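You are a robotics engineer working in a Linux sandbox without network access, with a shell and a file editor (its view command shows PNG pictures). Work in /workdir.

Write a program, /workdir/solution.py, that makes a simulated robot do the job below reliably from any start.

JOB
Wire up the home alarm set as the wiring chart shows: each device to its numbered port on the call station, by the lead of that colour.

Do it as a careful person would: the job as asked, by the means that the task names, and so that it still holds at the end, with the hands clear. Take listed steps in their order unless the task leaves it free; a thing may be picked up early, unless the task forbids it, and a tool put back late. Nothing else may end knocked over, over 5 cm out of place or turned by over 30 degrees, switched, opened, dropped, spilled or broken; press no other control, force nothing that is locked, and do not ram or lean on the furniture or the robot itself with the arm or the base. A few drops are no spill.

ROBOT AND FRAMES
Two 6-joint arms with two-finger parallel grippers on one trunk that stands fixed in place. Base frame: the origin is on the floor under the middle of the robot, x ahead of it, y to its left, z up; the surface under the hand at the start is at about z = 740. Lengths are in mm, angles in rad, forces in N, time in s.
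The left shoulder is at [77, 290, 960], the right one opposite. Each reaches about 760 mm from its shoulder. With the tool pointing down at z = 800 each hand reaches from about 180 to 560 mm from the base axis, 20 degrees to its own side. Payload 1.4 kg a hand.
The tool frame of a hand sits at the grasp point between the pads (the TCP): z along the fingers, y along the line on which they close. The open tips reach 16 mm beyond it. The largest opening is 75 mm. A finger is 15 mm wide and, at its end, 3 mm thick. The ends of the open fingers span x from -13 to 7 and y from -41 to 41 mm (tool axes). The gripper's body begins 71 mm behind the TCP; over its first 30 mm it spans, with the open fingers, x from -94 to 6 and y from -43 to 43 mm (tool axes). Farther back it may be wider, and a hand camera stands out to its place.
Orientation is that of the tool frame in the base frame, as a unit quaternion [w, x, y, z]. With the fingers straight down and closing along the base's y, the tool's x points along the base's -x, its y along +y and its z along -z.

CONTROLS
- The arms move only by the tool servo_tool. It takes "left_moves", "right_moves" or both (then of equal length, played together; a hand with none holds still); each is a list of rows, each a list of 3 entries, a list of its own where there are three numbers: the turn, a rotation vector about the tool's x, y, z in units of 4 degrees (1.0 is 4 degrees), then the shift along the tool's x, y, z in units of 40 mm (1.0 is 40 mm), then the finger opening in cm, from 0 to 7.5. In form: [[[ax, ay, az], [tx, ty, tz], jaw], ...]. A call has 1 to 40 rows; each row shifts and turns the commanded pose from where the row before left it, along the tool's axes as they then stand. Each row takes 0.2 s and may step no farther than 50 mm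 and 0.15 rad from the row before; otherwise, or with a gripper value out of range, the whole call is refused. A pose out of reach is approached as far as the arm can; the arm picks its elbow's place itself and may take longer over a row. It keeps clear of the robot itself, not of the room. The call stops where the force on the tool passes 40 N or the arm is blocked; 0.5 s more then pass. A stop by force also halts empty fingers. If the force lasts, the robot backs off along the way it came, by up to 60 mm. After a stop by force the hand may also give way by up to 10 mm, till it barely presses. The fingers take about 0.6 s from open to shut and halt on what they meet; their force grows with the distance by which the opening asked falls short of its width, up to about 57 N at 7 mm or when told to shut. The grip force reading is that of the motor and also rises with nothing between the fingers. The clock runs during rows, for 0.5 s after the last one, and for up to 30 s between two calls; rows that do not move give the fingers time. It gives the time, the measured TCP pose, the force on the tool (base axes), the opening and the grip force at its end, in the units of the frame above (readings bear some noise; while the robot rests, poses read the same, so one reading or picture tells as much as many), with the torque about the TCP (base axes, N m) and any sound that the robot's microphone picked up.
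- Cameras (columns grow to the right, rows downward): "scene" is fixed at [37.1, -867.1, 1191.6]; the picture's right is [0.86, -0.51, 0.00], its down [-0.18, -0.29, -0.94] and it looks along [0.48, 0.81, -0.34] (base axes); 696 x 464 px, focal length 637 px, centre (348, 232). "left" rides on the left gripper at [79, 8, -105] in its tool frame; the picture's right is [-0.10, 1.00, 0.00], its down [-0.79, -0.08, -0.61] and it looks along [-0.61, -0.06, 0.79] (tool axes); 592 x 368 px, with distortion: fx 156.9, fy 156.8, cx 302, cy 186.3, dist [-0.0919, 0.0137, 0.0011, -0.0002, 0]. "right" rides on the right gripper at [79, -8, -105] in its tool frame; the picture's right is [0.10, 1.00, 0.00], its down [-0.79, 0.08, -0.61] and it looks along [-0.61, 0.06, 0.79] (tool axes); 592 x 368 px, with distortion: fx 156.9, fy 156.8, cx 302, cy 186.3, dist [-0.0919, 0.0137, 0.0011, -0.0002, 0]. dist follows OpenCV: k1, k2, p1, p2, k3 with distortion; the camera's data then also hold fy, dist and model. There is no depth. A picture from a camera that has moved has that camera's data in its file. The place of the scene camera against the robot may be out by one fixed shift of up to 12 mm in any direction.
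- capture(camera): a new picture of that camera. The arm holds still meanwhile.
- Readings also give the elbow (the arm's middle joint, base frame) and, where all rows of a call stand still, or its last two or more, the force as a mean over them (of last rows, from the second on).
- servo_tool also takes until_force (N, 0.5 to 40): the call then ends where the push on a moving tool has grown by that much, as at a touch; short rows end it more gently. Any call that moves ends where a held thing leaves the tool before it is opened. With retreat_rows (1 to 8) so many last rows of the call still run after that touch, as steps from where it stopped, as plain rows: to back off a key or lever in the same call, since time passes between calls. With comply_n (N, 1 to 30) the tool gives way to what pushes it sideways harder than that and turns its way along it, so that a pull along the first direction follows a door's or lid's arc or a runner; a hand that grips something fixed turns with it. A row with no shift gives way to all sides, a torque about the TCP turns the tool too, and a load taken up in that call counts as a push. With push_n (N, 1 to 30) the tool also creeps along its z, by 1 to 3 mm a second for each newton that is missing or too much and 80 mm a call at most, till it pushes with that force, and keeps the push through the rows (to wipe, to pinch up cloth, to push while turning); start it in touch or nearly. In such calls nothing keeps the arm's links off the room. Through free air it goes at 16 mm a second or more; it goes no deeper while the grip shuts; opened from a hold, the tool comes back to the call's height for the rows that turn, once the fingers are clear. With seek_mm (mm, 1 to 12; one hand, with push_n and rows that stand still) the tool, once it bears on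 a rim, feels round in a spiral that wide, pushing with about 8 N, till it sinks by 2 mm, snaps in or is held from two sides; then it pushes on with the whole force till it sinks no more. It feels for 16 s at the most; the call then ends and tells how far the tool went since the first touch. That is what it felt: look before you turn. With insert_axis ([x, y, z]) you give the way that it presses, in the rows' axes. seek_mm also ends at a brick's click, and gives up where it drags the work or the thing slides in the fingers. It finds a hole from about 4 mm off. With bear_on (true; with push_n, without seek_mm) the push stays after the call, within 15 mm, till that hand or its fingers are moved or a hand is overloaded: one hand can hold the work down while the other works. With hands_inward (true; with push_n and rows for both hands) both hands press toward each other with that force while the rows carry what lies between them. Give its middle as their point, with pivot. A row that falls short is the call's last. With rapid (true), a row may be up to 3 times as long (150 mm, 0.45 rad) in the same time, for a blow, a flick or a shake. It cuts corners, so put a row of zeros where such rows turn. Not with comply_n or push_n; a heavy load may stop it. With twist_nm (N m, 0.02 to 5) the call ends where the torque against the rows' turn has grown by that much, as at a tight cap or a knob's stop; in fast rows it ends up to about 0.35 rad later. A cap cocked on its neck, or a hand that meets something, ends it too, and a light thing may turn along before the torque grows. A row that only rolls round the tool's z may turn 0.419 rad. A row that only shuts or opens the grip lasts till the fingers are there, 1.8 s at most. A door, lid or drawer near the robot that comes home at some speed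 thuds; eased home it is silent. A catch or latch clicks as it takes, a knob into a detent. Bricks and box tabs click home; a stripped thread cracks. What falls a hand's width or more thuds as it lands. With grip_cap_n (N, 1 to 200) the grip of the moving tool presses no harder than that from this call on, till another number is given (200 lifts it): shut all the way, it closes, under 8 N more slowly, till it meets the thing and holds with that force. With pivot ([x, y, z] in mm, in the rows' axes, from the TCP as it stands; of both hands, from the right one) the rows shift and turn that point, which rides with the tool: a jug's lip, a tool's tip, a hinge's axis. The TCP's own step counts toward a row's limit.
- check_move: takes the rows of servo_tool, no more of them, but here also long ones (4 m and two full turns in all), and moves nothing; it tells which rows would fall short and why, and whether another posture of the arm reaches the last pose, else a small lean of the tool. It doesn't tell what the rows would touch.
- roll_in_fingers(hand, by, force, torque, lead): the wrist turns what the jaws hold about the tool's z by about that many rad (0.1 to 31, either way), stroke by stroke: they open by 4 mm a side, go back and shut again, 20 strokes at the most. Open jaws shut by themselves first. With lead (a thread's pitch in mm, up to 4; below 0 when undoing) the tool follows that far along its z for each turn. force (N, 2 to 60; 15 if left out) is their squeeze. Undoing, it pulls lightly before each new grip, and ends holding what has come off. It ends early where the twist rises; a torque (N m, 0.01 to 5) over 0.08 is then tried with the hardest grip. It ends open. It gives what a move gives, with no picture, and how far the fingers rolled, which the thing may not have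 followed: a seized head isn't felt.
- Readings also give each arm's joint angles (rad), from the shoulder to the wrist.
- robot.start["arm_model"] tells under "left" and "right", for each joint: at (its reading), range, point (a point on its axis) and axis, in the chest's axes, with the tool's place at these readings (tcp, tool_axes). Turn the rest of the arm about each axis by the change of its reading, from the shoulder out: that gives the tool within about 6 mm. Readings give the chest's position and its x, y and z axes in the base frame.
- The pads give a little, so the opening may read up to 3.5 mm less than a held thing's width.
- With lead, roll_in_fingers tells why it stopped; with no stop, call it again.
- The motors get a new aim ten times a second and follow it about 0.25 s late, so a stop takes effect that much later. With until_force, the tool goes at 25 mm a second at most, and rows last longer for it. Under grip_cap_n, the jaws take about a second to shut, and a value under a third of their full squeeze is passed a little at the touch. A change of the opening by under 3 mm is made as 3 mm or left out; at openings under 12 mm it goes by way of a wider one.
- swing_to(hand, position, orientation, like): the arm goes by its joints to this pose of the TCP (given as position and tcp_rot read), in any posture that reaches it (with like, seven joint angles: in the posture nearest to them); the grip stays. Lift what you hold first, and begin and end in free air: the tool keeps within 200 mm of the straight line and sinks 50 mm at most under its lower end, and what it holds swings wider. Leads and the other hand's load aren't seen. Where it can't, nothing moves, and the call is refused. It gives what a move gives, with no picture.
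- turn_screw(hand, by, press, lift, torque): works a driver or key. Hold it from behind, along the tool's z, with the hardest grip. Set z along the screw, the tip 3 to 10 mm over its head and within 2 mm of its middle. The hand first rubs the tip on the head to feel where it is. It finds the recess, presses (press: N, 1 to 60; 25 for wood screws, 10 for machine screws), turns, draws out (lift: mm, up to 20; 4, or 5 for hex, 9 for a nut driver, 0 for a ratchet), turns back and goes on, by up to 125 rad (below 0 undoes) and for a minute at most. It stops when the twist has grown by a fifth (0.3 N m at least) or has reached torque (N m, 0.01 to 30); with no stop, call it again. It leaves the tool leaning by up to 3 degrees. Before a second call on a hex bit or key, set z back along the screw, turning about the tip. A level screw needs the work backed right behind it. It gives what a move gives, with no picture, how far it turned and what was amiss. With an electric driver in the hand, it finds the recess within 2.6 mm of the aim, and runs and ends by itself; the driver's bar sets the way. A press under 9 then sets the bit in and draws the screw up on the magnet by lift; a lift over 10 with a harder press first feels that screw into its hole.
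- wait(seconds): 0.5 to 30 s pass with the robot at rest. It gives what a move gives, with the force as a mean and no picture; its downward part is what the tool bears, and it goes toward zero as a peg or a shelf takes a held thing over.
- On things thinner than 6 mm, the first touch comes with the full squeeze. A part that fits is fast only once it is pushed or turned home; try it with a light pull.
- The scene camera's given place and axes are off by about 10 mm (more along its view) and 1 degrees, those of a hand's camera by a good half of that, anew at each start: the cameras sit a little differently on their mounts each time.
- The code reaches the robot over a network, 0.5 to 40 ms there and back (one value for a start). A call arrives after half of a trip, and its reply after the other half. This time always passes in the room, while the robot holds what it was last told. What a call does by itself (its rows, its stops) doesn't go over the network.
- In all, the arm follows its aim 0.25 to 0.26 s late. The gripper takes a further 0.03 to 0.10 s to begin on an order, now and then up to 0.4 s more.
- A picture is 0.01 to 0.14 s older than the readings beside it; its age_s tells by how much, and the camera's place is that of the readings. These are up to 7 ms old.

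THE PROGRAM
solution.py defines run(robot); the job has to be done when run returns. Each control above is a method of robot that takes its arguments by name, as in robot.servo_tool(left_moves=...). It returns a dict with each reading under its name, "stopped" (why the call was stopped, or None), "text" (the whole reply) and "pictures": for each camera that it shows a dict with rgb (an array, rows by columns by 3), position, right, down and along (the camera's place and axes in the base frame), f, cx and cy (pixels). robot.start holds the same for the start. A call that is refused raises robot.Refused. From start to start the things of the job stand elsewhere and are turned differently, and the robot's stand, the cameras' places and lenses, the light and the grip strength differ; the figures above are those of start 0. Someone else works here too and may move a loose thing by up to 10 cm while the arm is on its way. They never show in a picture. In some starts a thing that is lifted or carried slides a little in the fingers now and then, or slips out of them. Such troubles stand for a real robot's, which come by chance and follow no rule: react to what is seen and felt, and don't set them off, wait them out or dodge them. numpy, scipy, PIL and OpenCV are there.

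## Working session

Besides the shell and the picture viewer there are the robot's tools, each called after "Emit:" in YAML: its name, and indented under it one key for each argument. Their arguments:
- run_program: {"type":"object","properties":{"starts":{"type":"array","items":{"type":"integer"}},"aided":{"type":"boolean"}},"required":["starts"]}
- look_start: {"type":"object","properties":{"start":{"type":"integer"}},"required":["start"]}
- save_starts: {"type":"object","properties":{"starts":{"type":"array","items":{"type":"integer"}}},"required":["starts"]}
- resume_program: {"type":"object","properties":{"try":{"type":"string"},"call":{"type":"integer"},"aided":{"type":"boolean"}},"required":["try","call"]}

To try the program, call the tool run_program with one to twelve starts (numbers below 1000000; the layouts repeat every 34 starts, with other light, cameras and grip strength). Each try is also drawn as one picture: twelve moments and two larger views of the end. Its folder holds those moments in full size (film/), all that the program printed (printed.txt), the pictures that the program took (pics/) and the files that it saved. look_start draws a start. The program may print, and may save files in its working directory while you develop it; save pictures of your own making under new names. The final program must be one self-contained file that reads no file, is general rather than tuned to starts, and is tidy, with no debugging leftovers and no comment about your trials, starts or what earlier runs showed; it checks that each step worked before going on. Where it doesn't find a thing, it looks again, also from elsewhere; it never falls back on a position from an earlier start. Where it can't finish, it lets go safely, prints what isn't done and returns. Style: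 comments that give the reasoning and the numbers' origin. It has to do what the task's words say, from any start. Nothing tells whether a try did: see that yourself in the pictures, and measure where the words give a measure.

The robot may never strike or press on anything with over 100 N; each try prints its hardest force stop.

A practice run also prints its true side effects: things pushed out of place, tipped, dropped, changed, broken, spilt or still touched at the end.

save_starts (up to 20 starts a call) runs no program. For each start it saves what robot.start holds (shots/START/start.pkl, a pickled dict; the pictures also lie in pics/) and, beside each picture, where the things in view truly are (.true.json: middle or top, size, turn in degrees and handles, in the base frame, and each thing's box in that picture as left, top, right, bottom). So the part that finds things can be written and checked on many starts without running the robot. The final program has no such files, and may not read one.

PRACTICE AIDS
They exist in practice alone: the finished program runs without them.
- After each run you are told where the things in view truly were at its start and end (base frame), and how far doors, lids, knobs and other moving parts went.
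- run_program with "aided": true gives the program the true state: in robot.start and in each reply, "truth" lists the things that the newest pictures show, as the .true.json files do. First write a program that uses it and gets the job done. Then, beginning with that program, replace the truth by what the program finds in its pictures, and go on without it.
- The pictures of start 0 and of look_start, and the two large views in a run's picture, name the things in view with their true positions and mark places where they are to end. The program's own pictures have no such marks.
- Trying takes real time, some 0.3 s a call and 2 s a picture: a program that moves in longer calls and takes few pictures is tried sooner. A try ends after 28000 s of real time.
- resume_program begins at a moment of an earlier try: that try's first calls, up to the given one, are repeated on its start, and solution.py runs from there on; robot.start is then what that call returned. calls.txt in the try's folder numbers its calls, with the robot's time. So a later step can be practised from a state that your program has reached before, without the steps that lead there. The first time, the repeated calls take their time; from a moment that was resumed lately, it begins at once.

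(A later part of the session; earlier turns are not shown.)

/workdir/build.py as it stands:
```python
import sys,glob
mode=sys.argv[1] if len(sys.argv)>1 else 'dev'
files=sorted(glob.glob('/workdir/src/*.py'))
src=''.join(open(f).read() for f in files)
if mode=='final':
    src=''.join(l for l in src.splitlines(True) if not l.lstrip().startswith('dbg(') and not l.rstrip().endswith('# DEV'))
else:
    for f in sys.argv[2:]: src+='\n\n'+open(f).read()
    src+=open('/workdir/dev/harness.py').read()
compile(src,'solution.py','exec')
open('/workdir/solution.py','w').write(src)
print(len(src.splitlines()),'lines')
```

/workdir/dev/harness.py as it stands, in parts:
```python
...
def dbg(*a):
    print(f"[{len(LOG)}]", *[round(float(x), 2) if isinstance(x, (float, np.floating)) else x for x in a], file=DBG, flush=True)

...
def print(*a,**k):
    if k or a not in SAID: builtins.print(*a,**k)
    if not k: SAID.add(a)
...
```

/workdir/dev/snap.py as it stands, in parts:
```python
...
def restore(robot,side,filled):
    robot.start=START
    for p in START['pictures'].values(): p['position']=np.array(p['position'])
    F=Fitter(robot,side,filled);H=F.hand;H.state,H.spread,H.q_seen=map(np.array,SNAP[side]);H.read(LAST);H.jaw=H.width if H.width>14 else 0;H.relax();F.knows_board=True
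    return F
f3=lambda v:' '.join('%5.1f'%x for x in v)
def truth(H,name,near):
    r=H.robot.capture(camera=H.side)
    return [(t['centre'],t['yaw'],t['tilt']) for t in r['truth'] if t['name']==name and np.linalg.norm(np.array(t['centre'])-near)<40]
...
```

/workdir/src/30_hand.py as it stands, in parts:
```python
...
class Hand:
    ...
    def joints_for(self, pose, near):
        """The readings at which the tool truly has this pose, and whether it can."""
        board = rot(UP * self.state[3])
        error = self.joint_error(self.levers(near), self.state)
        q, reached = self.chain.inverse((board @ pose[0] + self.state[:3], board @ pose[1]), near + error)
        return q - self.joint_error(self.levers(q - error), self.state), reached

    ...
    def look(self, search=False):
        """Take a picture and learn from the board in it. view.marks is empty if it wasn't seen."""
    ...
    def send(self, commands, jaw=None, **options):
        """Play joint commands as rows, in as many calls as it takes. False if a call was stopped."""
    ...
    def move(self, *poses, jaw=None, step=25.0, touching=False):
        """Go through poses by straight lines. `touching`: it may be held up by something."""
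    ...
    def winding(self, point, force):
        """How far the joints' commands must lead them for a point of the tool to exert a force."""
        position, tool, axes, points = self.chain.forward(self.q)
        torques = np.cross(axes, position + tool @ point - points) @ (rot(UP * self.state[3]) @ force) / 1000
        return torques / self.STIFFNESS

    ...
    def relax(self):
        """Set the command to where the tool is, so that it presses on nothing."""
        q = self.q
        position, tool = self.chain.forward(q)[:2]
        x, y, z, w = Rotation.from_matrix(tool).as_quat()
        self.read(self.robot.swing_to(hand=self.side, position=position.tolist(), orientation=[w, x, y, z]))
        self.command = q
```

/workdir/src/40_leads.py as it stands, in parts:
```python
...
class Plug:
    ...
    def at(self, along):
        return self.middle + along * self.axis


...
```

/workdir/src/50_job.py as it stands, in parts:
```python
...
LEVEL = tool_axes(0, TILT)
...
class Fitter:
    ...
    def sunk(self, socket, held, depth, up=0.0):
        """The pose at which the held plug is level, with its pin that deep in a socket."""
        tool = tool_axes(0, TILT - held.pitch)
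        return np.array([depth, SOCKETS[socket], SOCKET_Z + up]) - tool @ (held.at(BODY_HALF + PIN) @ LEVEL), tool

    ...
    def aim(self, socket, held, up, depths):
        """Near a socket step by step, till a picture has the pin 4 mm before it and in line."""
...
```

```bash
cd /workdir && grep -E 'held|AIMED|pushed 8|caught' runs/023_start8/dbg.txt | head -4; python dev/snap.py 23:8 44 && cat > exp/p4.py <<'EOF'
def run(robot):
    F=restore(robot,'left',{});H=F.hand;s='smoke'
    held=Plug([HELD[0],0,HELD[1]],0,HELD[2]);pt=held.middle@LEVEL;T=lambda:truth(H,'red plug',[458,200,774])
    dbg('start',f3(F.tip(s,held)),T())
    def go(pitch,fs):
        pose=F.sunk(s,Plug(held.middle,0,held.pitch-pitch),10)
        tip=F.sunk(s,held,10);tipw=tip[0]+tip[1]@(held.at(24)@LEVEL)
        pose=(tipw-pose[1]@(held.at(24)@LEVEL),pose[1])
        q=H.joints_for(pose,H.q)[0]+H.bias
        H.heard='';H.send([q+H.winding(pt,np.array(f,float)) for f in fs])
    for pitch,fz in PARAMS:
        o=[]
        for fx in (12,16,19,22,24):
            up=[np.array([fx,0,fz])*k for k in np.linspace(0.1,1,7)]
            go(pitch,up[1:]+[up[-1]]*8+up[::-1])
            t=T();o.append('%d:%s%s%s'%(fx,'%d/%d/%d'%(t[0][0][0],t[0][1],t[0][2]) if t else None,'b' if H.reply['stopped'] else '','S' if H.heard else ''))
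            if H.heard:break
        dbg('pitch',pitch,'fz',fz,*o)
        for fx in (8,14,20,24):
            up=[np.array([-fx,0,0])*k for k in np.linspace(0.1,1,6)]
            go(0,up[1:]+[up[-1]]*3+up[::-1][:-1])
            if F.tip(s,held)[0]<-3:break
        dbg('   pulled',fx,f3(F.tip(s,held)),H.heard,H.width)
        H.relax();H.move(F.sunk(s,held,-22,2));H.look();F.aim(s,held,2,(-14,-9));H.move(F.sunk(s,held,6,2),step=2.5,touching=True)
EOF
python - <<'EOF'
import re
l=[l for l in open('/workdir/runs/023_start8/dbg.txt') if 'held' in l][0]
v=[float(x) for x in re.findall(r'-?\d+\.\d*',l)]
open('/workdir/exp/p4v.py','w').write('HELD=%r\nPARAMS=[(0,0),(0,-3),(0,-6),(3,-2),(-3,-2),(0,2),(0,0)]\n'%([v[0],v[2],v[3]],))
print(v)
EOF
python build.py dev exp/snap.py exp/p4v.py exp/p4.py
```

```text
[33] held [ 13.6  -0.  -10.8] -0.8 10.4
[42] AIMED smoke [-3.6 -0.3  2.5]
[44] pushed 8 8 [1.1 0.3 0.8] [-1.8  0.9 -1.1] False
[45] caught [1.3 0.6 0.4] [-1.   0.9 -0.3]
[13.6, -0.0, -10.8, -0.8, 10.4]
1260 lines
```

Emit:
resume_program:
  try: "023_start8"
  call: 44
  aided: true

```text
start 8: the program ran to its end; ended at 322 s after 162 calls; force stops 1, the hardest at 40 N; side effects: alarm red lead b is still touched; picture: runs/024_start8/film.png
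truly, at the start (base frame, mm): green lead middle [599.0, 405.0, 747.0]; green plug middle [666.0, 488.0, 746.0], turned -52.0 degrees; green plug middle [698.0, 447.0, 746.0], turned -52.0 degrees; red lead middle [457.0, 420.0, 743.0]; yellow lead middle [518.0, -281.0, 743.0]; yellow plug middle [624.0, -259.0, 746.0], turned -92.0 degrees; yellow plug middle [623.0, -311.0, 746.0], turned -92.0 degrees; blue lead middle [526.0, -392.0, 743.0]; blue plug middle [631.0, -363.0, 746.0], turned -89.0 degrees; blue plug middle [632.0, -415.0, 746.0], turned -89.0 degrees; medicine cup middle [370.0, -490.0, 760.0], turned -90.0 degrees; air filter middle [395.0, -590.0, 754.0], turned -90.0 degrees; mist baffle middle [475.0, -480.0, 754.0], turned -90.0 degrees; chestnut bar middle [495.0, 730.0, 748.0], turned -2.0 degrees
truly, at the end (base frame, mm): green lead middle [561.0, 414.0, 743.0]; green plug middle [644.0, 480.0, 746.0], turned -65.0 degrees; red lead middle [335.0, 260.0, 746.0]; red plug middle [394.0, 388.0, 746.0], turned -40.0 degrees; red plug middle [450.0, 200.0, 775.0], turned -88.0 degrees; yellow lead middle [518.0, -281.0, 743.0]; yellow plug middle [624.0, -259.0, 746.0], turned -92.0 degrees; yellow plug middle [623.0, -311.0, 746.0], turned -92.0 degrees; blue lead middle [526.0, -392.0, 743.0]; blue plug middle [631.0, -363.0, 746.0], turned -89.0 degrees; blue plug middle [632.0, -415.0, 746.0], turned -89.0 degrees; medicine cup middle [370.0, -490.0, 760.0], turned -90.0 degrees; mist baffle middle [475.0, -480.0, 754.0], turned -90.0 degrees; wiring chart middle [741.0, 144.0, 873.0], turned -89.0 degrees; air filter middle [395.0, -590.0, 754.0], turned -90.0 degrees
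```

```bash
cd /workdir && grep -E 'start|pitch|pulled|Err' runs/024_start8/dbg.txt | cut -c1-200
```

```text
[2] start   0.6   0.1   0.1 [([452.0, 200.0, 774.0], -91.0, 90)]
[12] pitch 0 fz 0 12:457/-91/89 16:458/-91/89 19:459/-90/89 22:459/-90/88 24:459/-90/88
[15]    pulled 20 -38.6   5.3 -33.4  10.4
[35] pitch 0 fz -3 12:451/-89/98 16:451/-89/98 19:458/-90/91 22:459/-90/90 24:461/-90/88
[38]    pulled 20 -36.6   6.0 -31.2  10.4
[62] pitch 0 fz -6 12:449/-89/101 16:450/-89/101 19:451/-89/101 22:454/-89/100 24:454/-89/100
[64]    pulled 14 -28.6   5.5 -28.3  10.4
[86] pitch 3 fz -2 12:450/-89/105 16:450/-88/105 19:450/-88/105 22:450/-88/106 24:450/-88/106
[87]    pulled 8 -16.9   1.2 -21.2  10.4
[107] pitch -3 fz -2 12:450/-89/102 16:450/-89/101 19:450/-89/101 22:450/-89/101 24:450/-89/101
[108]    pulled 8 -16.6   4.3 -21.3  10.4
[128] pitch 0 fz 2 12:450/-88/104 16:450/-89/105 19:450/-89/105 22:450/-88/106 24:450/-88/106b
[129]    pulled 8 -11.1   2.7 -18.0  10.4
[149] pitch 0 fz 0 12:450/-89/106 16:450/-89/106 19:450/-89/107 22:450/-88/107 24:450/-88/107b
[150]    pulled 8 -11.7   3.3 -17.4  10.4
```

```bash
cd /workdir && ls && wc -l src/*.py && cat src/10_geometry.py src/30_hand.py
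```

```text
build.py
dev
exp
pics
runs
shots
solution.py
src
src_v1
src_v2
start0
view
  122 src/10_geometry.py
  124 src/20_board.py
   33 src/25_room.py
  262 src/30_hand.py
  187 src/40_leads.py
  444 src/50_job.py
 1172 total
import functools
import itertools

import cv2
import numpy as np
from PIL import Image, ImageDraw, ImageFont
from scipy.optimize import least_squares
from scipy.spatial.transform import Rotation
from scipy.special import ndtr

UP = np.array([0.0, 0.0, 1.0])


# ------------------------------------------------------------------ geometry

def rot(vector):
    return cv2.Rodrigues(np.asarray(vector, float))[0]


def rot_vector(matrix):
    return Rotation.from_matrix(matrix).as_rotvec()


def ahead(heading):
    """The level unit vector of a heading (degrees from x toward y)."""
    return np.array([np.cos(np.radians(heading)), np.sin(np.radians(heading)), 0.0])


def wrap(degrees):
    return (degrees + 180.0) % 360.0 - 180.0


def tool_axes(heading, tilt):
    """Fingers down, then raised by `tilt` degrees toward the heading. They close
    across the heading, and the camera is behind them."""
    return rot(UP * np.radians(heading)) @ rot([0, -np.radians(tilt), 0]) @ np.diag([-1.0, 1.0, -1.0])


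def raised(pose, up, forward=0.0):
    return pose[0] + [forward, 0, up], pose[1]


def between(start, end, step=25.0, turn=0.09):
    """Poses along the straight way from one pose to another, without the first."""
    (p0, r0), (p1, r1) = start, end
    swing = rot_vector(r0.T @ r1)
    n = int(max(np.linalg.norm(p1 - p0) / step, np.linalg.norm(swing) / turn)) + 1
    return [(p0 + (p1 - p0) * k / n, r0 @ rot(swing * k / n)) for k in range(1, n + 1)]


class View:
    """A hand camera's picture and where the camera stood, in the board's frame."""

    def __init__(self, picture, pose):
        self.rgb = picture["rgb"].astype(np.float32)
        self.focal = np.array([picture["f"], picture.get("fy", picture["f"])])
        self.centre = np.array([picture["cx"], picture["cy"]])
        self.dist = np.array(picture.get("dist", np.zeros(5)), float)
        self.pose = pose
        self.marks = []
        self.tints = {}

    def project(self, points, pose=None):
        """Pixels of points. What is far outside the field of view gets (-1000, -1000)."""
        position, axes = pose or self.pose
        local = (points - position) @ axes
        depth = np.maximum(local[..., 2], 1e-3)
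        x, y = local[..., 0] / depth, local[..., 1] / depth
        k1, k2, p1, p2, k3 = self.dist
        r = np.minimum(x * x + y * y, 9.0)
        gain = 1 + r * (k1 + r * (k2 + r * k3))
        pixels = np.stack([x * gain + 2 * p1 * x * y + p2 * (r + 2 * x * x),
                           y * gain + 2 * p2 * x * y + p1 * (r + 2 * y * y)], -1)
        return np.where(r[..., None] < 9.0, pixels * self.focal + self.centre, -1000.0)

    def shows(self, pixels, margin=4):
        size = np.array(self.rgb.shape[1::-1])
        return np.all((pixels > margin) & (pixels < size - 1 - margin), -1)

    def sample(self, image, points, pose=None):
        """An image's values at a two-dimensional grid of points."""
        pixels = self.project(points, pose).astype(np.float32)
        return cv2.remap(image, pixels[..., 0], pixels[..., 1], cv2.INTER_CUBIC)


class Chain:
    """One arm's six joints, from the model that the robot gives at the start."""
    JOINTS = [0, 1, 3, 4, 5, 6]  # the third of the seven readings is a dummy

    def __init__(self, start, side):
        model = start["arm_model"][side]
        chest, axes = np.array(start["chest position"]), np.array(start["chest axes"])
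        self.at = np.array(model["at"])[self.JOINTS]
        self.low, self.high = np.array(model["range"])[self.JOINTS].T
        self.points = np.array(model["point"])[self.JOINTS] @ axes + chest
        self.axes = np.array(model["axis"])[self.JOINTS] @ axes
        self.axes /= np.linalg.norm(self.axes, axis=1)[:, None]
        self.tcp = np.array(model["tcp"]) @ axes + chest
        self.tool = Rotation.from_matrix((np.array(model["tool_axes"]) @ axes).T).as_matrix()

    def forward(self, q):
        """The tool's position and axes, and each joint's axis and point."""
        turn, shift, axes, points = np.eye(3), np.zeros(3), [], []
        for axis, point, angle in zip(self.axes, self.points, q - self.at):
            axes.append(turn @ axis)
            points.append(turn @ point + shift)
            turn = turn @ rot(axis * angle)
            shift = points[-1] - turn @ point
        return turn @ self.tcp + shift, turn @ self.tool, np.array(axes), np.array(points)

    def inverse(self, pose, q):
        """Joint angles near q for a pose, and whether they reach it (damped Newton steps;
        200 mm, about the hand's length, weighs turns against shifts)."""
        for _ in range(25):
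            position, tool, axes, points = self.forward(q)
            miss = np.r_[pose[0] - position, 200 * rot_vector(pose[1] @ tool.T)]
            if np.abs(miss).max() < 0.02:
                break
            jacobian = np.vstack([np.cross(axes, position - points).T, 200 * axes.T])
            step = np.linalg.solve(jacobian.T @ jacobian + 50 * np.eye(6), jacobian.T @ miss)
            q = np.clip(q + step / max(1.0, np.abs(step).max() / 0.5), self.low, self.high)
        return q, np.abs(miss).max() < 0.5


# ------------------------------------------------------------------ one arm

class Trouble(Exception):
    """A step did not work; the message says how."""


class Hand:
    """An arm with its gripper and camera. Poses in and out are true ones, in the board's frame.

    The readings are off by degrees, so a Kalman filter learns from every picture of the
    board: the board's place, each joint's offset, the sag of the three joints that carry
    the weight, the camera's seat on the gripper, and a play that changes as joints move."""
    BOARD, OFFSET, SAG, SEAT, PLAY = slice(0, 4), slice(4, 10), slice(10, 13), slice(13, 19), slice(19, 25)
    PLAY_SPREAD = np.radians([0.15, 0.12, 0.12, 0.25, 0.25, 0.2])
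    # How far (rad) friction keeps each joint behind its command, and how that grows with the
    # weight's lever (per dm) in the three pitch joints; both are fitted to moves to and fro.
    FRICTION = np.array([0.007, 0.021, 0.016, 0.018, 0.014, 0.014])
    LOADING = np.array([0.0065, 0.0017, 0.0058])
    STIFFNESS = np.array([80.0, 80.0, 80.0, 10.0, 10.0, 10.0])  # N m for each rad of that lag

    def __init__(self, robot, side):
        self.robot, self.side = robot, side
        self.sign = 1 if side == "left" else -1
        self.chain = Chain(robot.start, side)
        self.jaw, self.heard = 75.0, ""
        self.read(robot.start)
        self.command, self.bias = self.q, np.zeros(6)
        self.blocks = BLOCKS
        picture = robot.start["pictures"][side]
        position, tool = self.chain.forward(self.q)[:2]
        axes = Rotation.from_matrix(np.array([picture[k] for k in ("right", "down", "along")]).T).as_matrix()
        self.seat = (picture["position"] - position) @ tool, tool.T @ axes
        # Until it is seen, the board is taken to be half a metre ahead, on the 740 mm table.
        self.state = np.r_[510.0, 0.0, 740.0, np.zeros(22)]
        self.spread = np.diag(np.r_[100, 150, 4, 0.2, np.radians([1, 0.8, 0.8, 2.5, 2.5, 2.5, 0.25, 0.25, 0.3]),
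                                    [6.0] * 3, np.radians([0.6] * 3), self.PLAY_SPREAD] ** 2)
        self.q_seen = self.q

    # ---- where the hand is

    def read(self, reply):
        """Take a call's readings. The pose reads finer than the joints do, so solve for them."""
        w, x, y, z = reply[self.side + "_tcp_rot"]
        pose = np.array(reply[self.side + "_position"]), Rotation.from_quat([x, y, z, w]).as_matrix()
        self.q = self.chain.inverse(pose, np.array(reply[self.side + "_joint angles"])[Chain.JOINTS])[0]
        self.width = reply[self.side + "_grip_width"]
        self.force = np.array(reply[self.side + "_force"])  # DEV
        self.heard += reply.get("heard") or ""
        self.reply = reply

    def levers(self, q):
        """The hand's weight's lever about the three pitch joints, in dm from a middling posture."""
        position, tool, axes, points = self.chain.forward(q)
        weight = position + tool @ [-44, 0, -110]
        return -np.cross(axes[1:4], weight - points[1:4])[:, 2] / 100 - [3.5, 2.5, 0.5]

    def joint_error(self, levers, state):
        return state[self.OFFSET] + state[self.PLAY] + np.r_[0, state[self.SAG] * levers, 0, 0]

    def tool_at(self, q, state=None, levers=None):
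        state = self.state if state is None else state
        levers = self.levers(q) if levers is None else levers
        position, tool = self.chain.forward(q + self.joint_error(levers, state))[:2]
        board = rot(UP * state[3])
        return (position - state[:3]) @ board, board.T @ tool

    def camera_on(self, pose, state=None):
        seat = (self.state if state is None else state)[self.SEAT]
        return pose[0] + pose[1] @ (self.seat[0] + seat[:3]), pose[1] @ rot(seat[3:]) @ self.seat[1]

    @property
    def pose(self):
        return self.tool_at(self.q)

    def joints_for(self, pose, near):
        """The readings at which the tool truly has this pose, and whether it can."""
        board = rot(UP * self.state[3])
        error = self.joint_error(self.levers(near), self.state)
        q, reached = self.chain.inverse((board @ pose[0] + self.state[:3], board @ pose[1]), near + error)
        return q - self.joint_error(self.levers(q - error), self.state), reached

    # ---- learning from pictures

    def learn(self, view, marks, tips=(), noise=0.25):
        """The filter's state and spread after seeing [(point, pixel)] of board marks and of
        fingertips (tool frame). Iterated, with ever less weight on what does not fit."""
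        levers = self.levers(self.q)
        seen = np.array([pixel for _, pixel in [*marks, *tips]]).ravel()

        def expected(state):
            position, tool = pose = self.tool_at(self.q, state, levers)
            points = [p for p, _ in marks] + [position + tool @ p for p, _ in tips]
            return view.project(np.array(points), self.camera_on(pose, state)).ravel()

        state, steps = self.state, np.sqrt(np.diag(self.spread)) * 1e-3
        for slack in (np.inf, np.inf, 4.0, 2.0, 2.0):
            now = expected(state)
            jacobian = np.array([expected(state + step) - now for step in np.diag(steps)]).T / steps
            miss = np.linalg.norm((seen - now).reshape(-1, 2), axis=1).repeat(2)
            variance = np.diag(noise ** 2 + (miss / slack) ** 2 + (miss / slack) ** 4 / noise ** 2)
            gain = np.linalg.solve(jacobian @ self.spread @ jacobian.T + variance, jacobian @ self.spread).T
            state = self.state + gain @ (seen - now + jacobian @ (state - self.state))
        fitting = np.sum(np.linalg.norm((seen - expected(state)).reshape(-1, 2), axis=1) < 3 * noise)
        spread = self.spread - gain @ jacobian @ self.spread
        return state, (spread + spread.T) / 2, fitting

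    def look(self, search=False):
        """Take a picture and learn from the board in it. view.marks is empty if it wasn't seen."""
        picture = self.robot.capture(camera=self.side)["pictures"][self.side]
        # The farther a joint has moved, the less is left of the play it had.
        kept = np.ones(len(self.state))
        kept[self.PLAY] = 0.9 * np.exp(-np.abs(self.q - self.q_seen) / 0.3)
        self.state, self.spread, self.q_seen = self.state * kept, self.spread * np.outer(kept, kept), self.q
        self.spread[self.PLAY, self.PLAY] += np.diag(self.PLAY_SPREAD ** 2 * (1 - kept[self.PLAY] ** 2))
        view = View(picture, self.camera_on(self.pose))
        if search:
            names = search_board(view)
            if len(names) >= 5:
                self.lock_on(view, self.learn(view, names, noise=0.7)[0], (10, 5, 3), 8)
        elif not self.lock_on(view, self.state, (10, 5, 3), 3):
            self.lock_on(view, self.state, (28, 10, 5, 3), 5)
        view.pose = self.camera_on(self.pose)
        return view

    def lock_on(self, view, state, radii, least):
        """Match the marks within ever smaller radii, and keep what they teach if they agree."""
        for radius in radii:
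            view.pose = self.camera_on(self.tool_at(self.q, state), state)
            marks = match_marks(view, radius)
            if len(marks) < 3:
                break
            state, spread, fitting = self.learn(view, marks)
            if radius < 10 and fitting >= max(least, 0.75 * len(marks)):
                self.state, self.spread, view.marks = state, spread, marks
                break
        return bool(view.marks)

    def learn_seat(self, view):
        """Fix the camera's seat from the two fingertips; tells whether both were seen."""
        position, tool = self.pose
        # The corners of the 3 mm thick tips that are nearest to the camera.
        corners = [np.array([7.0, side * (self.width / 2 + 1.5), 16.0]) for side in (-1, 1)]
        tips = [(corner, find_tip(view, view.project(position + tool @ corner), 18)) for corner in corners]
        if any(pixel is None for _, pixel in tips):
            return False
        state, spread, fitting = self.learn(view, [], tips, noise=0.4)
        if fitting == 2:
            self.state, self.spread = state, spread
        return fitting == 2

    # ---- moving

    def send(self, commands, jaw=None, **options):
        """Play joint commands as rows, in as many calls as it takes. False if a call was stopped."""
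        self.jaw = self.jaw if jaw is None else jaw
        rows, last = [], self.chain.forward(self.command)[:2]
        for q in np.clip(commands, self.chain.low, self.chain.high):
            for pose in between(last, self.chain.forward(q)[:2], 48.0, 0.145):
                turn, shift = rot_vector(last[1].T @ pose[1]), (pose[0] - last[0]) @ last[1]
                rows.append([(np.degrees(turn) / 4).tolist(), (shift / 40).tolist(), self.jaw / 10])
                last = pose
            self.command = q
        fell_short = False
        for first in range(0, len(rows), 40):
            self.read(self.robot.servo_tool(**{self.side + "_moves": rows[first:first + 40]}, **options))
            fell_short |= "out of reach" in self.reply["text"]
            if self.reply["stopped"]:
                self.command = self.q  # a stop takes the command back to the tool
                return False
        if fell_short:
            self.relax()  # the robot's command is no longer the one reckoned here
        return True

    def follow(self, path, jaw=None, touching=False):
        """Move the joints along a path of readings. Each joint's command leads it by the friction,
        in the direction it is to go, so that it doesn't stop short. Where it still misses its aim
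        in free air, part of the miss is kept as a bias for later moves."""
        friction = self.FRICTION + np.r_[0, self.LOADING * self.levers(path[-1]), 0, 0]
        lead, commands = np.zeros(6), []
        for last, q in zip([self.q, *path], path):
            lead = np.clip(lead + 8 * (q - last), -friction, friction)
            commands.append(q + lead + self.bias)
        arrived = self.send(commands + commands[-1:], jaw)
        if arrived and not touching:
            miss = np.clip(path[-1] - self.q, -0.015, 0.015) * (np.abs(lead) == friction)
            self.bias = 0.97 * self.bias + 0.4 * miss
        return arrived

    def plan(self, q, poses, step):
        """Readings from q along straight lines through poses, and whether these all are in reach."""
        path, in_reach = [q], True
        for last, target in zip([self.tool_at(q), *poses], poses):
            for pose in between(last, target, step):
                q, reached = self.joints_for(pose, path[-1])
                path.append(q)
            in_reach &= reached
        return path[1:], in_reach

    def move(self, *poses, jaw=None, step=25.0, touching=False):
        """Go through poses by straight lines. `touching`: it may be held up by something."""
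        path, in_reach = self.plan(self.q, poses, step)
        if not in_reach:
            raise Trouble(f"the {self.side} hand cannot reach {np.round(poses[-1][0])}")
        arrived = self.follow(path, jaw, touching)
        if not touching and (not arrived or np.linalg.norm(self.pose[0] - poses[-1][0]) > 30):
            raise Trouble(f"the {self.side} hand did not get to its place")

    def rise(self, z):
        """Go straight up to a height, as nearly as the joints allow."""
        position, tool = self.pose
        self.follow(self.plan(self.q, [(np.r_[position[:2], max(z, position[2])], tool)], 15.0)[0])

    def route(self, q, target, jaw):
        """The first clear way from readings q to a pose (straight, along the lane, or over the top),
        and the readings at its end. None if there is none."""
        start = self.tool_at(q)
        room = max(0, min(17, *(clearance(pose, jaw, self.blocks) for pose in (start, target))) - 2)
        for x, z in ((np.inf, 0), (LANE, 0), (np.inf, 160), (LANE, 160)):
            way = [(np.array([min(p[0], x), p[1], max(p[2], z)]), tool) for p, tool in (start, target)]
            way = [pose for pose, end in zip(way, (start, target)) if np.any(pose[0] != end[0])] + [target]
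            path, in_reach = self.plan(q, way, 20.0)
            if in_reach and all(clearance(self.tool_at(q), jaw, self.blocks) > room for q in path):
                return way, path[-1]
        return None

    def travel(self, target, *beyond, jaw=None, step=30.0):
        """Go to a pose by a clear way, and straight on through the poses `beyond` it."""
        route = self.route(self.q, target, jaw or self.width)
        if route is None:
            raise Trouble(f"the {self.side} hand has no clear way to {np.round(target[0])}")
        self.move(*route[0], *beyond, jaw=jaw, step=step)

    def can_visit(self, poses, jaw):
        """Whether clear ways lead from here through these poses, one after the other."""
        route = None, self.q
        for pose in poses:
            route = route and self.route(route[1], pose, jaw)
        return bool(route)

    def can_hold(self, pose, jaw):
        """Whether a pose is clear of things and in reach, with 15 mm to spare for corrections."""
        shifted = [raised(pose, 45, -15), raised(pose, 0, 15)]
        return clearance(pose, jaw, self.blocks) > 8 and all(self.joints_for(p, self.q)[1] for p in shifted)

    def winding(self, point, force):
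        """How far the joints' commands must lead them for a point of the tool to exert a force."""
        position, tool, axes, points = self.chain.forward(self.q)
        torques = np.cross(axes, position + tool @ point - points) @ (rot(UP * self.state[3]) @ force) / 1000
        return torques / self.STIFFNESS

    def grip(self, jaw):
        self.send([self.command] * 4, jaw)

    def relax(self):
        """Set the command to where the tool is, so that it presses on nothing."""
        q = self.q
        position, tool = self.chain.forward(q)[:2]
        x, y, z, w = Rotation.from_matrix(tool).as_quat()
        self.read(self.robot.swing_to(hand=self.side, position=position.tolist(), orientation=[w, x, y, z]))
        self.command = q
```

```bash
cd /workdir && cat src/50_job.py
```

```text
# ------------------------------------------------------------------ the job

# The wiring chart, under the hand on whose side each lead and its sockets are. The device comes
# first: it is nearer to the lead, so the lead's other end stays out on free table.
WIRING = {"left": [("red", "smoke"), ("red", "port 1"), ("green", "door"), ("green", "port 2")],
          "right": [("yellow", "gas"), ("yellow", "port 4"), ("blue", "help"), ("blue", "port 3")]}

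# At this tilt the gripper's nose clears the gas alarm, and the camera still clears the table.
TILT = 45.0
LEVEL = tool_axes(0, TILT)
FORWARD, LEFT = ahead(0), ahead(90)
JAW = 30.0  # the opening round a plug: 9 mm to spare a side, and clear of the next plug
CORD_JAW = 22.0  # the same to spare round a cord
HOME_GAP = 3.5  # a plug that only rests on its catch stands 6 mm proud; pictures tell it to 2 mm


def pose_at(x, y, z, heading, tilt):
    return np.array([x, y, z], float), tool_axes(heading, tilt)


def grasp_pose(plug, z):
    """The fingers take the back of the body, so that they stay clear of the socket's face."""
    return pose_at(*plug.at(-13)[:2], z, plug.heading, TILT)


def bend(plug):
    """By how many degrees a plug's cord turns to the left on its way to the lead's middle."""
    steps = np.diff(plug.cord[:MIDDLE], axis=0)
    headings = np.degrees(np.unwrap(np.arctan2(steps[:, 1], steps[:, 0])))
    return headings[-3:].mean() - headings[0]


def cluttered(views, plug, k, heading, jaw):
    """Whether anything but that stretch of lead lies where the fingers come down round point k of a cord."""
    along, aside = np.mgrid[-12:13:2.0, -jaw / 2 - 5:jaw / 2 + 6:2.0]
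    points = np.r_[plug.cord[k, :2], 3] + along[..., None] * ahead(heading) + aside[..., None] * ahead(heading + 90)
    own = np.arange(len(plug.cord))[max(0, k - 8):k + 9]
    widths = np.where(own < PLUG_END, BODY_RADIUS, CORD_RADIUS) + 5.5  # with the picture's blur
    foreign = np.all(np.linalg.norm(points[:, :, None] - plug.cord[own], axis=3) > widths, 2)
    return any(np.sum((purity_at(views, colour, points) > 0.4) & (foreign | (colour != plug.colour))) > 3
               for colour in COLOURS)


class Fitter:
    """One hand at work. `filled` is shared by both: the colour of the plug in each socket that has one."""

    def __init__(self, robot, side, filled):
        self.hand, self.filled = Hand(robot, side), filled
        self.troubles = (Trouble, robot.Refused)
        self.knows_board, self.taken_at = False, None
        # Sockets that a plug was brought to, where it was heard to snap, and where it was then seen home.
        self.begun, self.snapped, self.home = set(), set(), set()

    def pose(self, x, y, z, heading, tilt):
        """A pose given for the left hand, mirrored for the right one."""
        return pose_at(x, self.hand.sign * y, z, self.hand.sign * heading, tilt)

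    def sockets_of(self, colour):
        return [SOCKETS[socket] for socket, there in self.filled.items() if there == colour]

    def park(self):
        position, tool = self.pose(-200, 380, 230, 0, 10)
        try:
            self.hand.travel((position - [0, self.hand.state[1], 0], tool), step=40)
        except self.troubles as trouble:
            print(f"{trouble}; it only rises")
            dbg('TROUBLE', trouble)
            self.hand.rise(position[2])

    def find_board(self):
        """Find the board, then look at it from several postures, so that the joints' errors show."""
        hand = self.hand
        for place in ((-140, 70, 125, 0, 40), (-170, 20, 140, 0, 35), (-150, 150, 150, -15, 30), (-130, 0, 110, 5, 45)):
            hand.move(self.pose(*place), jaw=40, step=40)
            if hand.look(search=True).marks:
                break
        else:
            raise Trouble(f"the {hand.side} hand's camera does not find the alarm set")
        for place in ((-100, 50, 95, 15, 45), (-130, 190, 110, -25, 35)):
            hand.move(self.pose(*place), step=40)
            hand.look()
        for place in ((-170, 100, 90, -10, 5), (-150, 30, 80, 0, 5), (-160, 180, 80, -20, 0)):
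            hand.move(self.pose(*place), step=40)
            if hand.learn_seat(hand.look()):
                break
        self.knows_board = True
        dbg('board', hand.side, hand.state[:3], np.degrees(hand.state[3]), hand.state[13:16])

    # ---- finding a lead

    def survey(self, colour, least_views):
        """The lead's loose plugs, each with its cord, and the views that were taken."""
        seated = [np.array([-BODY_HALF, y, SOCKET_Z]) for y in self.sockets_of(colour)]
        loose, views, found, plugs = 2 - len(seated), [], [], []
        for place in ((-100, 280, 130, 0, 0), (10, 380, 150, 0, 15), (-110, 130, 120, 0, 0),
                      (-70, 390, 120, 10, 5), (60, 420, 110, 0, 25), (-150, 240, 100, 15, 0)):
            if not self.hand.can_hold(self.pose(*place), 75):
                continue
            self.hand.travel(self.pose(*place), jaw=75, step=40)
            view = self.hand.look()
            views.append(view)
            found += [plug for plug in find_plugs(view, colour)
                      if all(np.linalg.norm(view.project(plug.middle) - view.project(s)) > 12 for s in seated)]
            plugs = []
            for plug in sorted(found, key=lambda plug: -plug.score):
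                plug.colour, plug.cord = colour, trace_cord(views, colour, plug)
                if len(plug.cord) > PLUG_END + 7 and all(np.linalg.norm(plug.middle - p.middle) > 12 for p in plugs):
                    plugs.append(plug)
            sure = [plug for plug in plugs if plug.score > 0.6]
            if sure and len(views) >= max(least_views, 1 if len(sure) >= loose else 2):
                plugs = sure
                break
        dbg('survey', colour, len(views), [(p.middle[:2].round(), round(p.heading), round(float(p.score), 2), len(p.cord)) for p in plugs])
        if not plugs:
            raise Trouble(f"no loose {colour} plug is in sight")
        return sorted(plugs[:loose], key=self.outerness), views

    def outerness(self, plug):
        """Less for the plug on the board's side of a lead: its cord bends outward. Taken first,
        it leaves the lead uncrossed. A degree of bend counts as 2 mm of place."""
        return self.hand.sign * (2 * bend(plug) + plug.middle[1])

    def handy(self, plug, views):
        """Whether a plug can be taken as it lies, for a socket."""
        return (abs(plug.heading) < 100 and not cluttered(views, plug, 4, plug.heading, JAW)
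                and self.hand.can_hold(grasp_pose(plug, 18), JAW)
                and self.hand.can_visit([grasp_pose(plug, 120), grasp_pose(plug, 18)], JAW))

    # ---- taking hold

    def close_on(self, position, tool):
        """Lower the open fingers onto the table, which they meet with the TCP 17 mm over it, and shut
        them there. A short move may end 2 to 4 mm off, so it is repeated till it ends well."""
        hand = self.hand
        high, near, down = ((np.r_[position[:2], z], tool) for z in (45, 28, 14.5))
        for _ in range(3):
            hand.move(high, near, step=12)
            hand.look()
            hand.move(down, step=4, touching=True)
            miss = hand.pose[0] - down[0]
            dbg('down', miss, hand.force)
            if np.linalg.norm(miss[:2]) < 4.5 and miss[2] < 5.5:
                return hand.grip(0)
        raise Trouble(f"the {hand.side} hand's fingers do not get down to the table")

    def pick(self, plug):
        """Take a plug from the table. Returns where it is in the hand's level frame."""
        hand, colour = self.hand, plug.colour
        # From this high the camera looks down on the plug at 45 degrees, with the wrist as it will grasp.
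        hand.travel(grasp_pose(plug, 120), jaw=JAW)
        view = hand.look()
        again = [p for p in find_plugs(view, colour, plug.middle)
                 if np.linalg.norm(p.middle - plug.middle) < 15 and abs(wrap(p.heading - plug.heading)) < 25]
        dbg('hover', len(view.marks), [((p.middle - plug.middle)[:2], round(wrap(p.heading - plug.heading)), round(float(p.score), 2)) for p in again])
        if not again:
            raise Trouble(f"the {colour} plug is no longer where it was seen")
        plug = again[0]
        self.close_on(*grasp_pose(plug, 0))
        if not 8 < hand.width < 13:
            raise Trouble(f"the fingers missed the {colour} plug")
        self.taken_at = grasp_pose(plug, 22)
        hand.look()
        position, tool = hand.pose
        frame = tool @ LEVEL.T
        held = Plug((plug.middle - position) @ frame * [1, 0, 1], 0, np.degrees(np.arcsin((plug.axis @ frame)[2])))
        dbg('held', held.middle, held.pitch, hand.width)
        hand.rise(82)
        return held

    def free_spot(self, colour, views, attempt):
        """The y of a place before the board that is free of other leads: just beyond the board's
        end, or beside the plug that is already in. Each attempt tries another distance."""
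        tied, sign = self.sockets_of(colour), self.hand.sign
        spots = tied[0] + sign * np.arange(60, 200, 20) if tied else sign * np.arange(230, 410, 20)
        liked = (tied[0] + sign * 110 if tied else sign * 330) + sign * 40 * (0, 1, -1)[attempt % 3]
        x, y = np.mgrid[-120:-30:3.0, -60:60:3.0]

        def cost(spot):
            points = np.stack([x, y + spot, 0 * x], -1)
            crowd = sum(np.sum(purity_at(views, other, points) > 0.4) for other in COLOURS if other != colour)
            return 5 * crowd + abs(spot - liked)

        return min(spots, key=cost)

    def plan_tow(self, plugs, views, attempt):
        """The best way to tow a lead that the arm can go: the plug, the number of the point on its
        cord, the opening, the pose to take it in, and the poses to drag it by."""
        hand, colour = self.hand, plugs[0].colour
        tied, spot = self.sockets_of(colour), self.free_spot(colour, views, attempt)
        # A loose lead is taken near its middle, so that both plugs follow; a tied one near its plug.
        best = (PLUG_END if tied else 28) + (0, 5, -3)[attempt % 3]

        @functools.cache
        def grasp(n, k, tilt, skew):
            plug, jaw = plugs[n], JAW if k < PLUG_END else CORD_JAW
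            way = plug.cord[k - 1] - plug.cord[k + 1]
            heading = np.degrees(np.arctan2(way[1], way[0])) + skew
            tool = tool_axes(heading, tilt)
            # The fingers' end meets the cord: its middle if they are upright, else its lower corner.
            pose = np.r_[(plug.cord[k] - tool @ [min(7, tilt / 3), 0, 16])[:2], 18], tool
            return pose, heading, jaw, hand.can_hold(pose, jaw), cluttered(views, plug, k, heading, jaw)

        def cost(choice):
            """In steps along the cord. `share` is how much of the turn toward the board the hand makes."""
            n, k, tilt, skew, share, aside, crowded = choice
            return (abs(k - best) + 2 * n + abs(tilt - 10) / 5 + abs(skew) / 10 + 50 * crowded
                    + (1 - share) * (1 + abs(plugs[n].heading) / 3) + (50 - aside) / 8)

        # The plugs of a loose lead trail close together; a last step aside parts them.
        choices = itertools.product(range(len(plugs)), range(1, MIDDLE + 2, 2), (-10, 0, 10, 25, 42),
                                    (0, -25, 25, 180, 155, -155), (1, 0.5, 0), (0,) if tied else (50, 0), (0, 1))
        for n, k, tilt, skew, share, aside, crowded in sorted(choices, key=cost):
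            plug = plugs[n]
            if k > len(plug.cord) - 5:
                continue
            pose, heading, jaw, possible, clutter = grasp(n, k, tilt, skew)
            if not possible or clutter != crowded:
                continue
            turn = rot(UP * np.radians(-share * plug.heading))
            # Farther back the table ends, or the arm would meet the robot's trunk.
            x = max(-75 + turn[0] @ (pose[0] - plug.middle), -215, 285 - hand.state[0])
            y = spot + turn[1] @ (pose[0] - (plug.middle if tied else plug.cord[:MIDDLE][-1]))
            if tied and np.hypot(x, y - tied[0]) > 0.75 * 5 * (2 * MIDDLE - k):
                continue  # the cord would be taut
            way = [pose_at(*place, heading - share * plug.heading, min(tilt, 15))
                   for place in ((x + 20, y, 53), (x, y + aside * np.sign(bend(plug)), 23))]
            if hand.can_hold(way[1], jaw) and hand.can_visit([raised(pose, 70), pose, raised(pose, 34), *way], jaw):
                dbg('tow', colour, n, k, tilt, skew, share, aside, crowded, pose[0], way[1][0])
                return plug, k, jaw, pose, way
        raise Trouble(f"the {colour} lead cannot be taken anywhere")

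    def tow(self, plugs, views, attempt):
        """Drag a lead till its loose plugs lie on free table, pointing at the board."""
        hand = self.hand
        plug, k, jaw, pose, way = self.plan_tow(plugs, views, attempt)
        hand.travel(raised(pose, 70), raised(pose, 37), jaw=jaw)
        across = np.arange(-12, 12.1, 1.0)[:, None] * pose[1][:, 1]
        shown = purity_at([hand.look()], plug.colour, plug.cord[k - 1:k + 2] + across[:, None]).mean(1)
        dbg('cord', shown.max(), np.average(across, 0, shown ** 4 + 1e-9))
        if shown.max() < 0.4:
            raise Trouble(f"the {plug.colour} cord is no longer where it was seen")
        self.close_on(pose[0] + np.average(across, 0, shown ** 4), pose[1])
        dbg('cord width', hand.width)
        hand.rise(52)
        hand.travel(*way, step=12)
        hand.look()  # DEV
        hand.grip(jaw)
        hand.rise(85)

    def fetch(self, colour, attempt):
        """Take one of a lead's loose plugs. If they lie badly, tow the lead instead and return None."""
        plugs, views = self.survey(colour, 1 + attempt // 2)
        # From beside the board, a loose lead's other end would be drawn round the board's corner.
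        if self.sockets_of(colour) or max(plug.middle[0] for plug in plugs) < 25 or attempt > 3:
            for plug in plugs[:1 if attempt < 2 else 2]:
                if self.handy(plug, views):
                    return self.pick(plug)
        self.tow(plugs, views, attempt)
        return None

    # ---- plugging in

    def sunk(self, socket, held, depth, up=0.0):
        """The pose at which the held plug is level, with its pin that deep in a socket."""
        tool = tool_axes(0, TILT - held.pitch)
        return np.array([depth, SOCKETS[socket], SOCKET_Z + up]) - tool @ (held.at(BODY_HALF + PIN) @ LEVEL), tool

    def tip(self, socket, held):
        position, tool = self.hand.pose
        return position + tool @ (held.at(BODY_HALF + PIN) @ LEVEL) - [0, SOCKETS[socket], SOCKET_Z]

    def push(self, held, most, rows):
        """Push a plug forward with a force, or what the wrist can give, and ease off again. The soft
        joints are wound up by as much as that force bends them. A few newtons across the pin jam it,
        and friction hides them, so the force is swept to and fro: sideways, and along the fingers,
        which costs the wrist nothing."""
        hand = self.hand
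        pose, point = hand.pose, held.middle @ LEVEL
        # The robot calls itself blocked when a wrist joint lags by 0.52 rad.
        force = min(most, 0.48 / np.abs(hand.winding(point, FORWARD)).max())
        ramp = [share * FORWARD for share in np.linspace(2 / force, 1, int(force / 4) + 2)[:-1]]
        swept = [FORWARD + (0.2 - 0.3 * np.cos(2 * angle + 1)) * pose[1][:, 2] + 0.1 * np.sin(3 * angle) * LEFT
                 for angle in np.linspace(0, 2 * np.pi, rows)]
        hand.send([hand.q + hand.bias + hand.winding(point, force * way) for way in ramp[1:] + swept + ramp[::-1]])
        dbg('pushed', most, force, hand.pose[0] - pose[0], hand.force, "snap" in hand.heard)

    def caught(self, socket, held):
        """Whether the pin is in its hole: then it doesn't follow a step aside, which pulls with 1.5 N."""
        before = self.tip(socket, held)
        position, tool = self.hand.pose
        self.hand.move((position + 14 * self.hand.sign * LEFT, tool), step=4, touching=True)
        dbg('caught', before, self.tip(socket, held) - before)
        return abs(self.tip(socket, held)[1] - before[1]) < 6

    def aim(self, socket, held, up, depths):
        """Near a socket step by step, till a picture has the pin 4 mm before it and in line."""
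        for depth in (*depths, -4, -4, -4, -4):
            self.hand.move(self.sunk(socket, held, depth, up), step=3)
            dbg('tip  ctl', self.tip(socket, held) - [depth, 0, up])
            view = self.hand.look()
            dbg('tip', self.tip(socket, held), self.hand.width, len(view.marks))
            if depth == -4 and np.abs(self.tip(socket, held)[1:] - [0, up]).max() < 1.2:
                return

    def enter(self, socket, held):
        """Bring the pin into a socket, up to its catch."""
        hand = self.hand
        hand.travel(self.sunk(socket, held, -45, 45), self.sunk(socket, held, -22, 2), step=22)
        hand.look()
        # The soft wrist lets a pin that meets the face slide down it, so it is aimed a little high.
        for up, depths in ((2, (-14, -9)), (4.5, (-8,)), (-0.5, (-8,))):
            self.aim(socket, held, up, depths)
            dbg('AIMED', socket, self.tip(socket, held))
            hand.move(self.sunk(socket, held, 6, up), step=2.5, touching=True)
            dbg('tip', self.tip(socket, held), hand.force)
            self.push(held, 8, 13)
            if self.caught(socket, held):
                return
            dbg('MISS', self.tip(socket, held))
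            hand.move(self.sunk(socket, held, -13, up), step=5)
        raise Trouble(f"the plug does not go into the {socket} socket")

    def push_home(self, socket, held):
        """Push till the plug snaps in, which takes 22 to 25 N, but three times at most; then let it go."""
        hand = self.hand
        hand.heard = ""
        for _ in range(3):
            self.push(held, 26, 25)
            if "snap" in hand.heard:
                self.snapped.add(socket)
                break
            if not self.caught(socket, held):
                raise Trouble(f"the pin has missed the {socket} socket")
        self.taken_at = None
        hand.relax()
        hand.grip(JAW)
        hand.move(raised(hand.pose, 45, -15), step=12)

    def regrip(self, socket, gap):
        """Take hold of a plug that stands proud of its socket. Up here the camera clears the table
        with the fingers 9 degrees flatter, and so the wrist can push a fifth harder."""
        hand, held = self.hand, Plug([13.5, 0, -9], 0, -9)
        pose = self.sunk(socket, held, PIN - gap)
        hand.travel(raised(pose, 45, -15), raised(pose, 18, -5), jaw=JAW)
        hand.look()
        hand.move(pose, step=4)
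        hand.grip(0)
        if not 8 < hand.width < 13:
            raise Trouble(f"the fingers missed the plug in the {socket} socket")
        return held

    def inspect(self, colour, socket):
        """Look, from two places if need be, whether a plug is in a socket. Returns how much pin shows."""
        hand, y = self.hand, SOCKETS[socket]
        self.home.discard(socket)
        for aside, heading, tilt in ((45, -25, 25), (10, -5, 10)):
            hand.travel(self.pose(-60, hand.sign * y + aside, 95, heading, tilt), jaw=75)
            view = hand.look()
            guess = Plug([-BODY_HALF - 3, y, SOCKET_Z], 0)
            across = np.cross(guess.middle - view.pose[0], FORWARD)
            plug = fit_plug([view], colour, guess, [[6, 0, 0, 0, 0], [*across / np.linalg.norm(across), 0, 0]])
            score = likeness(view, colour, plug.middle[None], plug.axis[None])[0]
            dbg('gap', socket, plug.middle - [-BODY_HALF, y, SOCKET_Z], score, len(view.marks))
            if score > 0.35:
                self.filled[socket], gap = colour, -BODY_HALF - plug.middle[0]
                if gap < HOME_GAP and socket in self.snapped:
                    self.home.add(socket)
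                return gap
        self.filled.pop(socket, None)
        self.snapped.discard(socket)
        return None

    def let_go(self):
        """After any trouble: stop pressing, lay a held plug back where it lay, and rise."""
        hand, taken_at = self.hand, self.taken_at
        self.taken_at = None
        try:
            hand.relax()
            if taken_at and hand.width > 6:
                if hand.pose[0][0] > -60 and abs(hand.pose[0][1]) < 250:
                    hand.move(raised(hand.pose, 0, -25), step=8)  # the pin may be in a socket
                hand.rise(85)
                hand.travel(raised(taken_at, 60), taken_at, step=20)
        except self.troubles as trouble:
            print(f"{trouble}; letting go where it is")
        hand.grip(max(hand.jaw, JAW))
        hand.rise(85)

    def connect(self, colour, socket, attempts):
        """See to it that a plug of this colour is fully home in a socket. True if it already was."""
        due = socket in self.begun
        for attempt in attempts:
            try:
                gap = self.inspect(colour, socket) if due else None
                if socket in self.home or attempt == attempts[-1]:
                    return socket in self.home and attempt == attempts[0]
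                # A plug in its socket, and its cord, which comes down to the table over 100 mm.
                self.hand.blocks = np.vstack([BLOCKS, *([-90, 0, SOCKETS[s] - 8, SOCKETS[s] + 8, 41]
                                                        for s in self.filled if s != socket)])
                due = gap is not None
                held = self.regrip(socket, gap) if due else self.fetch(colour, attempt)
                if held is None:
                    continue
                self.begun.add(socket)
                if not due:
                    due = True
                    self.enter(socket, held)
                self.push_home(socket, held)
            except self.troubles as trouble:
                print(f"{trouble}; trying again")
                dbg('TROUBLE', trouble)
                self.let_go()
        return False

    def work(self, attempts):
        """Go over this hand's sockets and park. True if all were found home, with nothing to do."""
        found_home = False
        try:
            if not self.knows_board:
                self.find_board()
            found_home = all([self.connect(colour, socket, attempts) for colour, socket in WIRING[self.hand.side]])
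        except self.troubles as trouble:
            print(trouble)
            dbg('TROUBLE', trouble)
        self.park()
        return found_home


def run(robot):
    filled = {}
    fitters = [Fitter(robot, side, filled) for side in WIRING]
    try:
        fitters[1].park()
        # Later work may disturb earlier plugs, so rounds go on till one finds nothing to do.
        for first in range(0, 24, 8):
            if all([fitter.work(range(first, first + 8)) for fitter in fitters]):
                break
    except robot.Refused as refusal:
        print(f"The robot will not move on: {refusal}")
    undone = [f"{colour} plug in {socket}" for fitter in fitters for colour, socket in WIRING[fitter.hand.side]
              if socket not in fitter.home]
    print("Not done: " + ", ".join(undone) if undone else "All eight plugs are home.")
```

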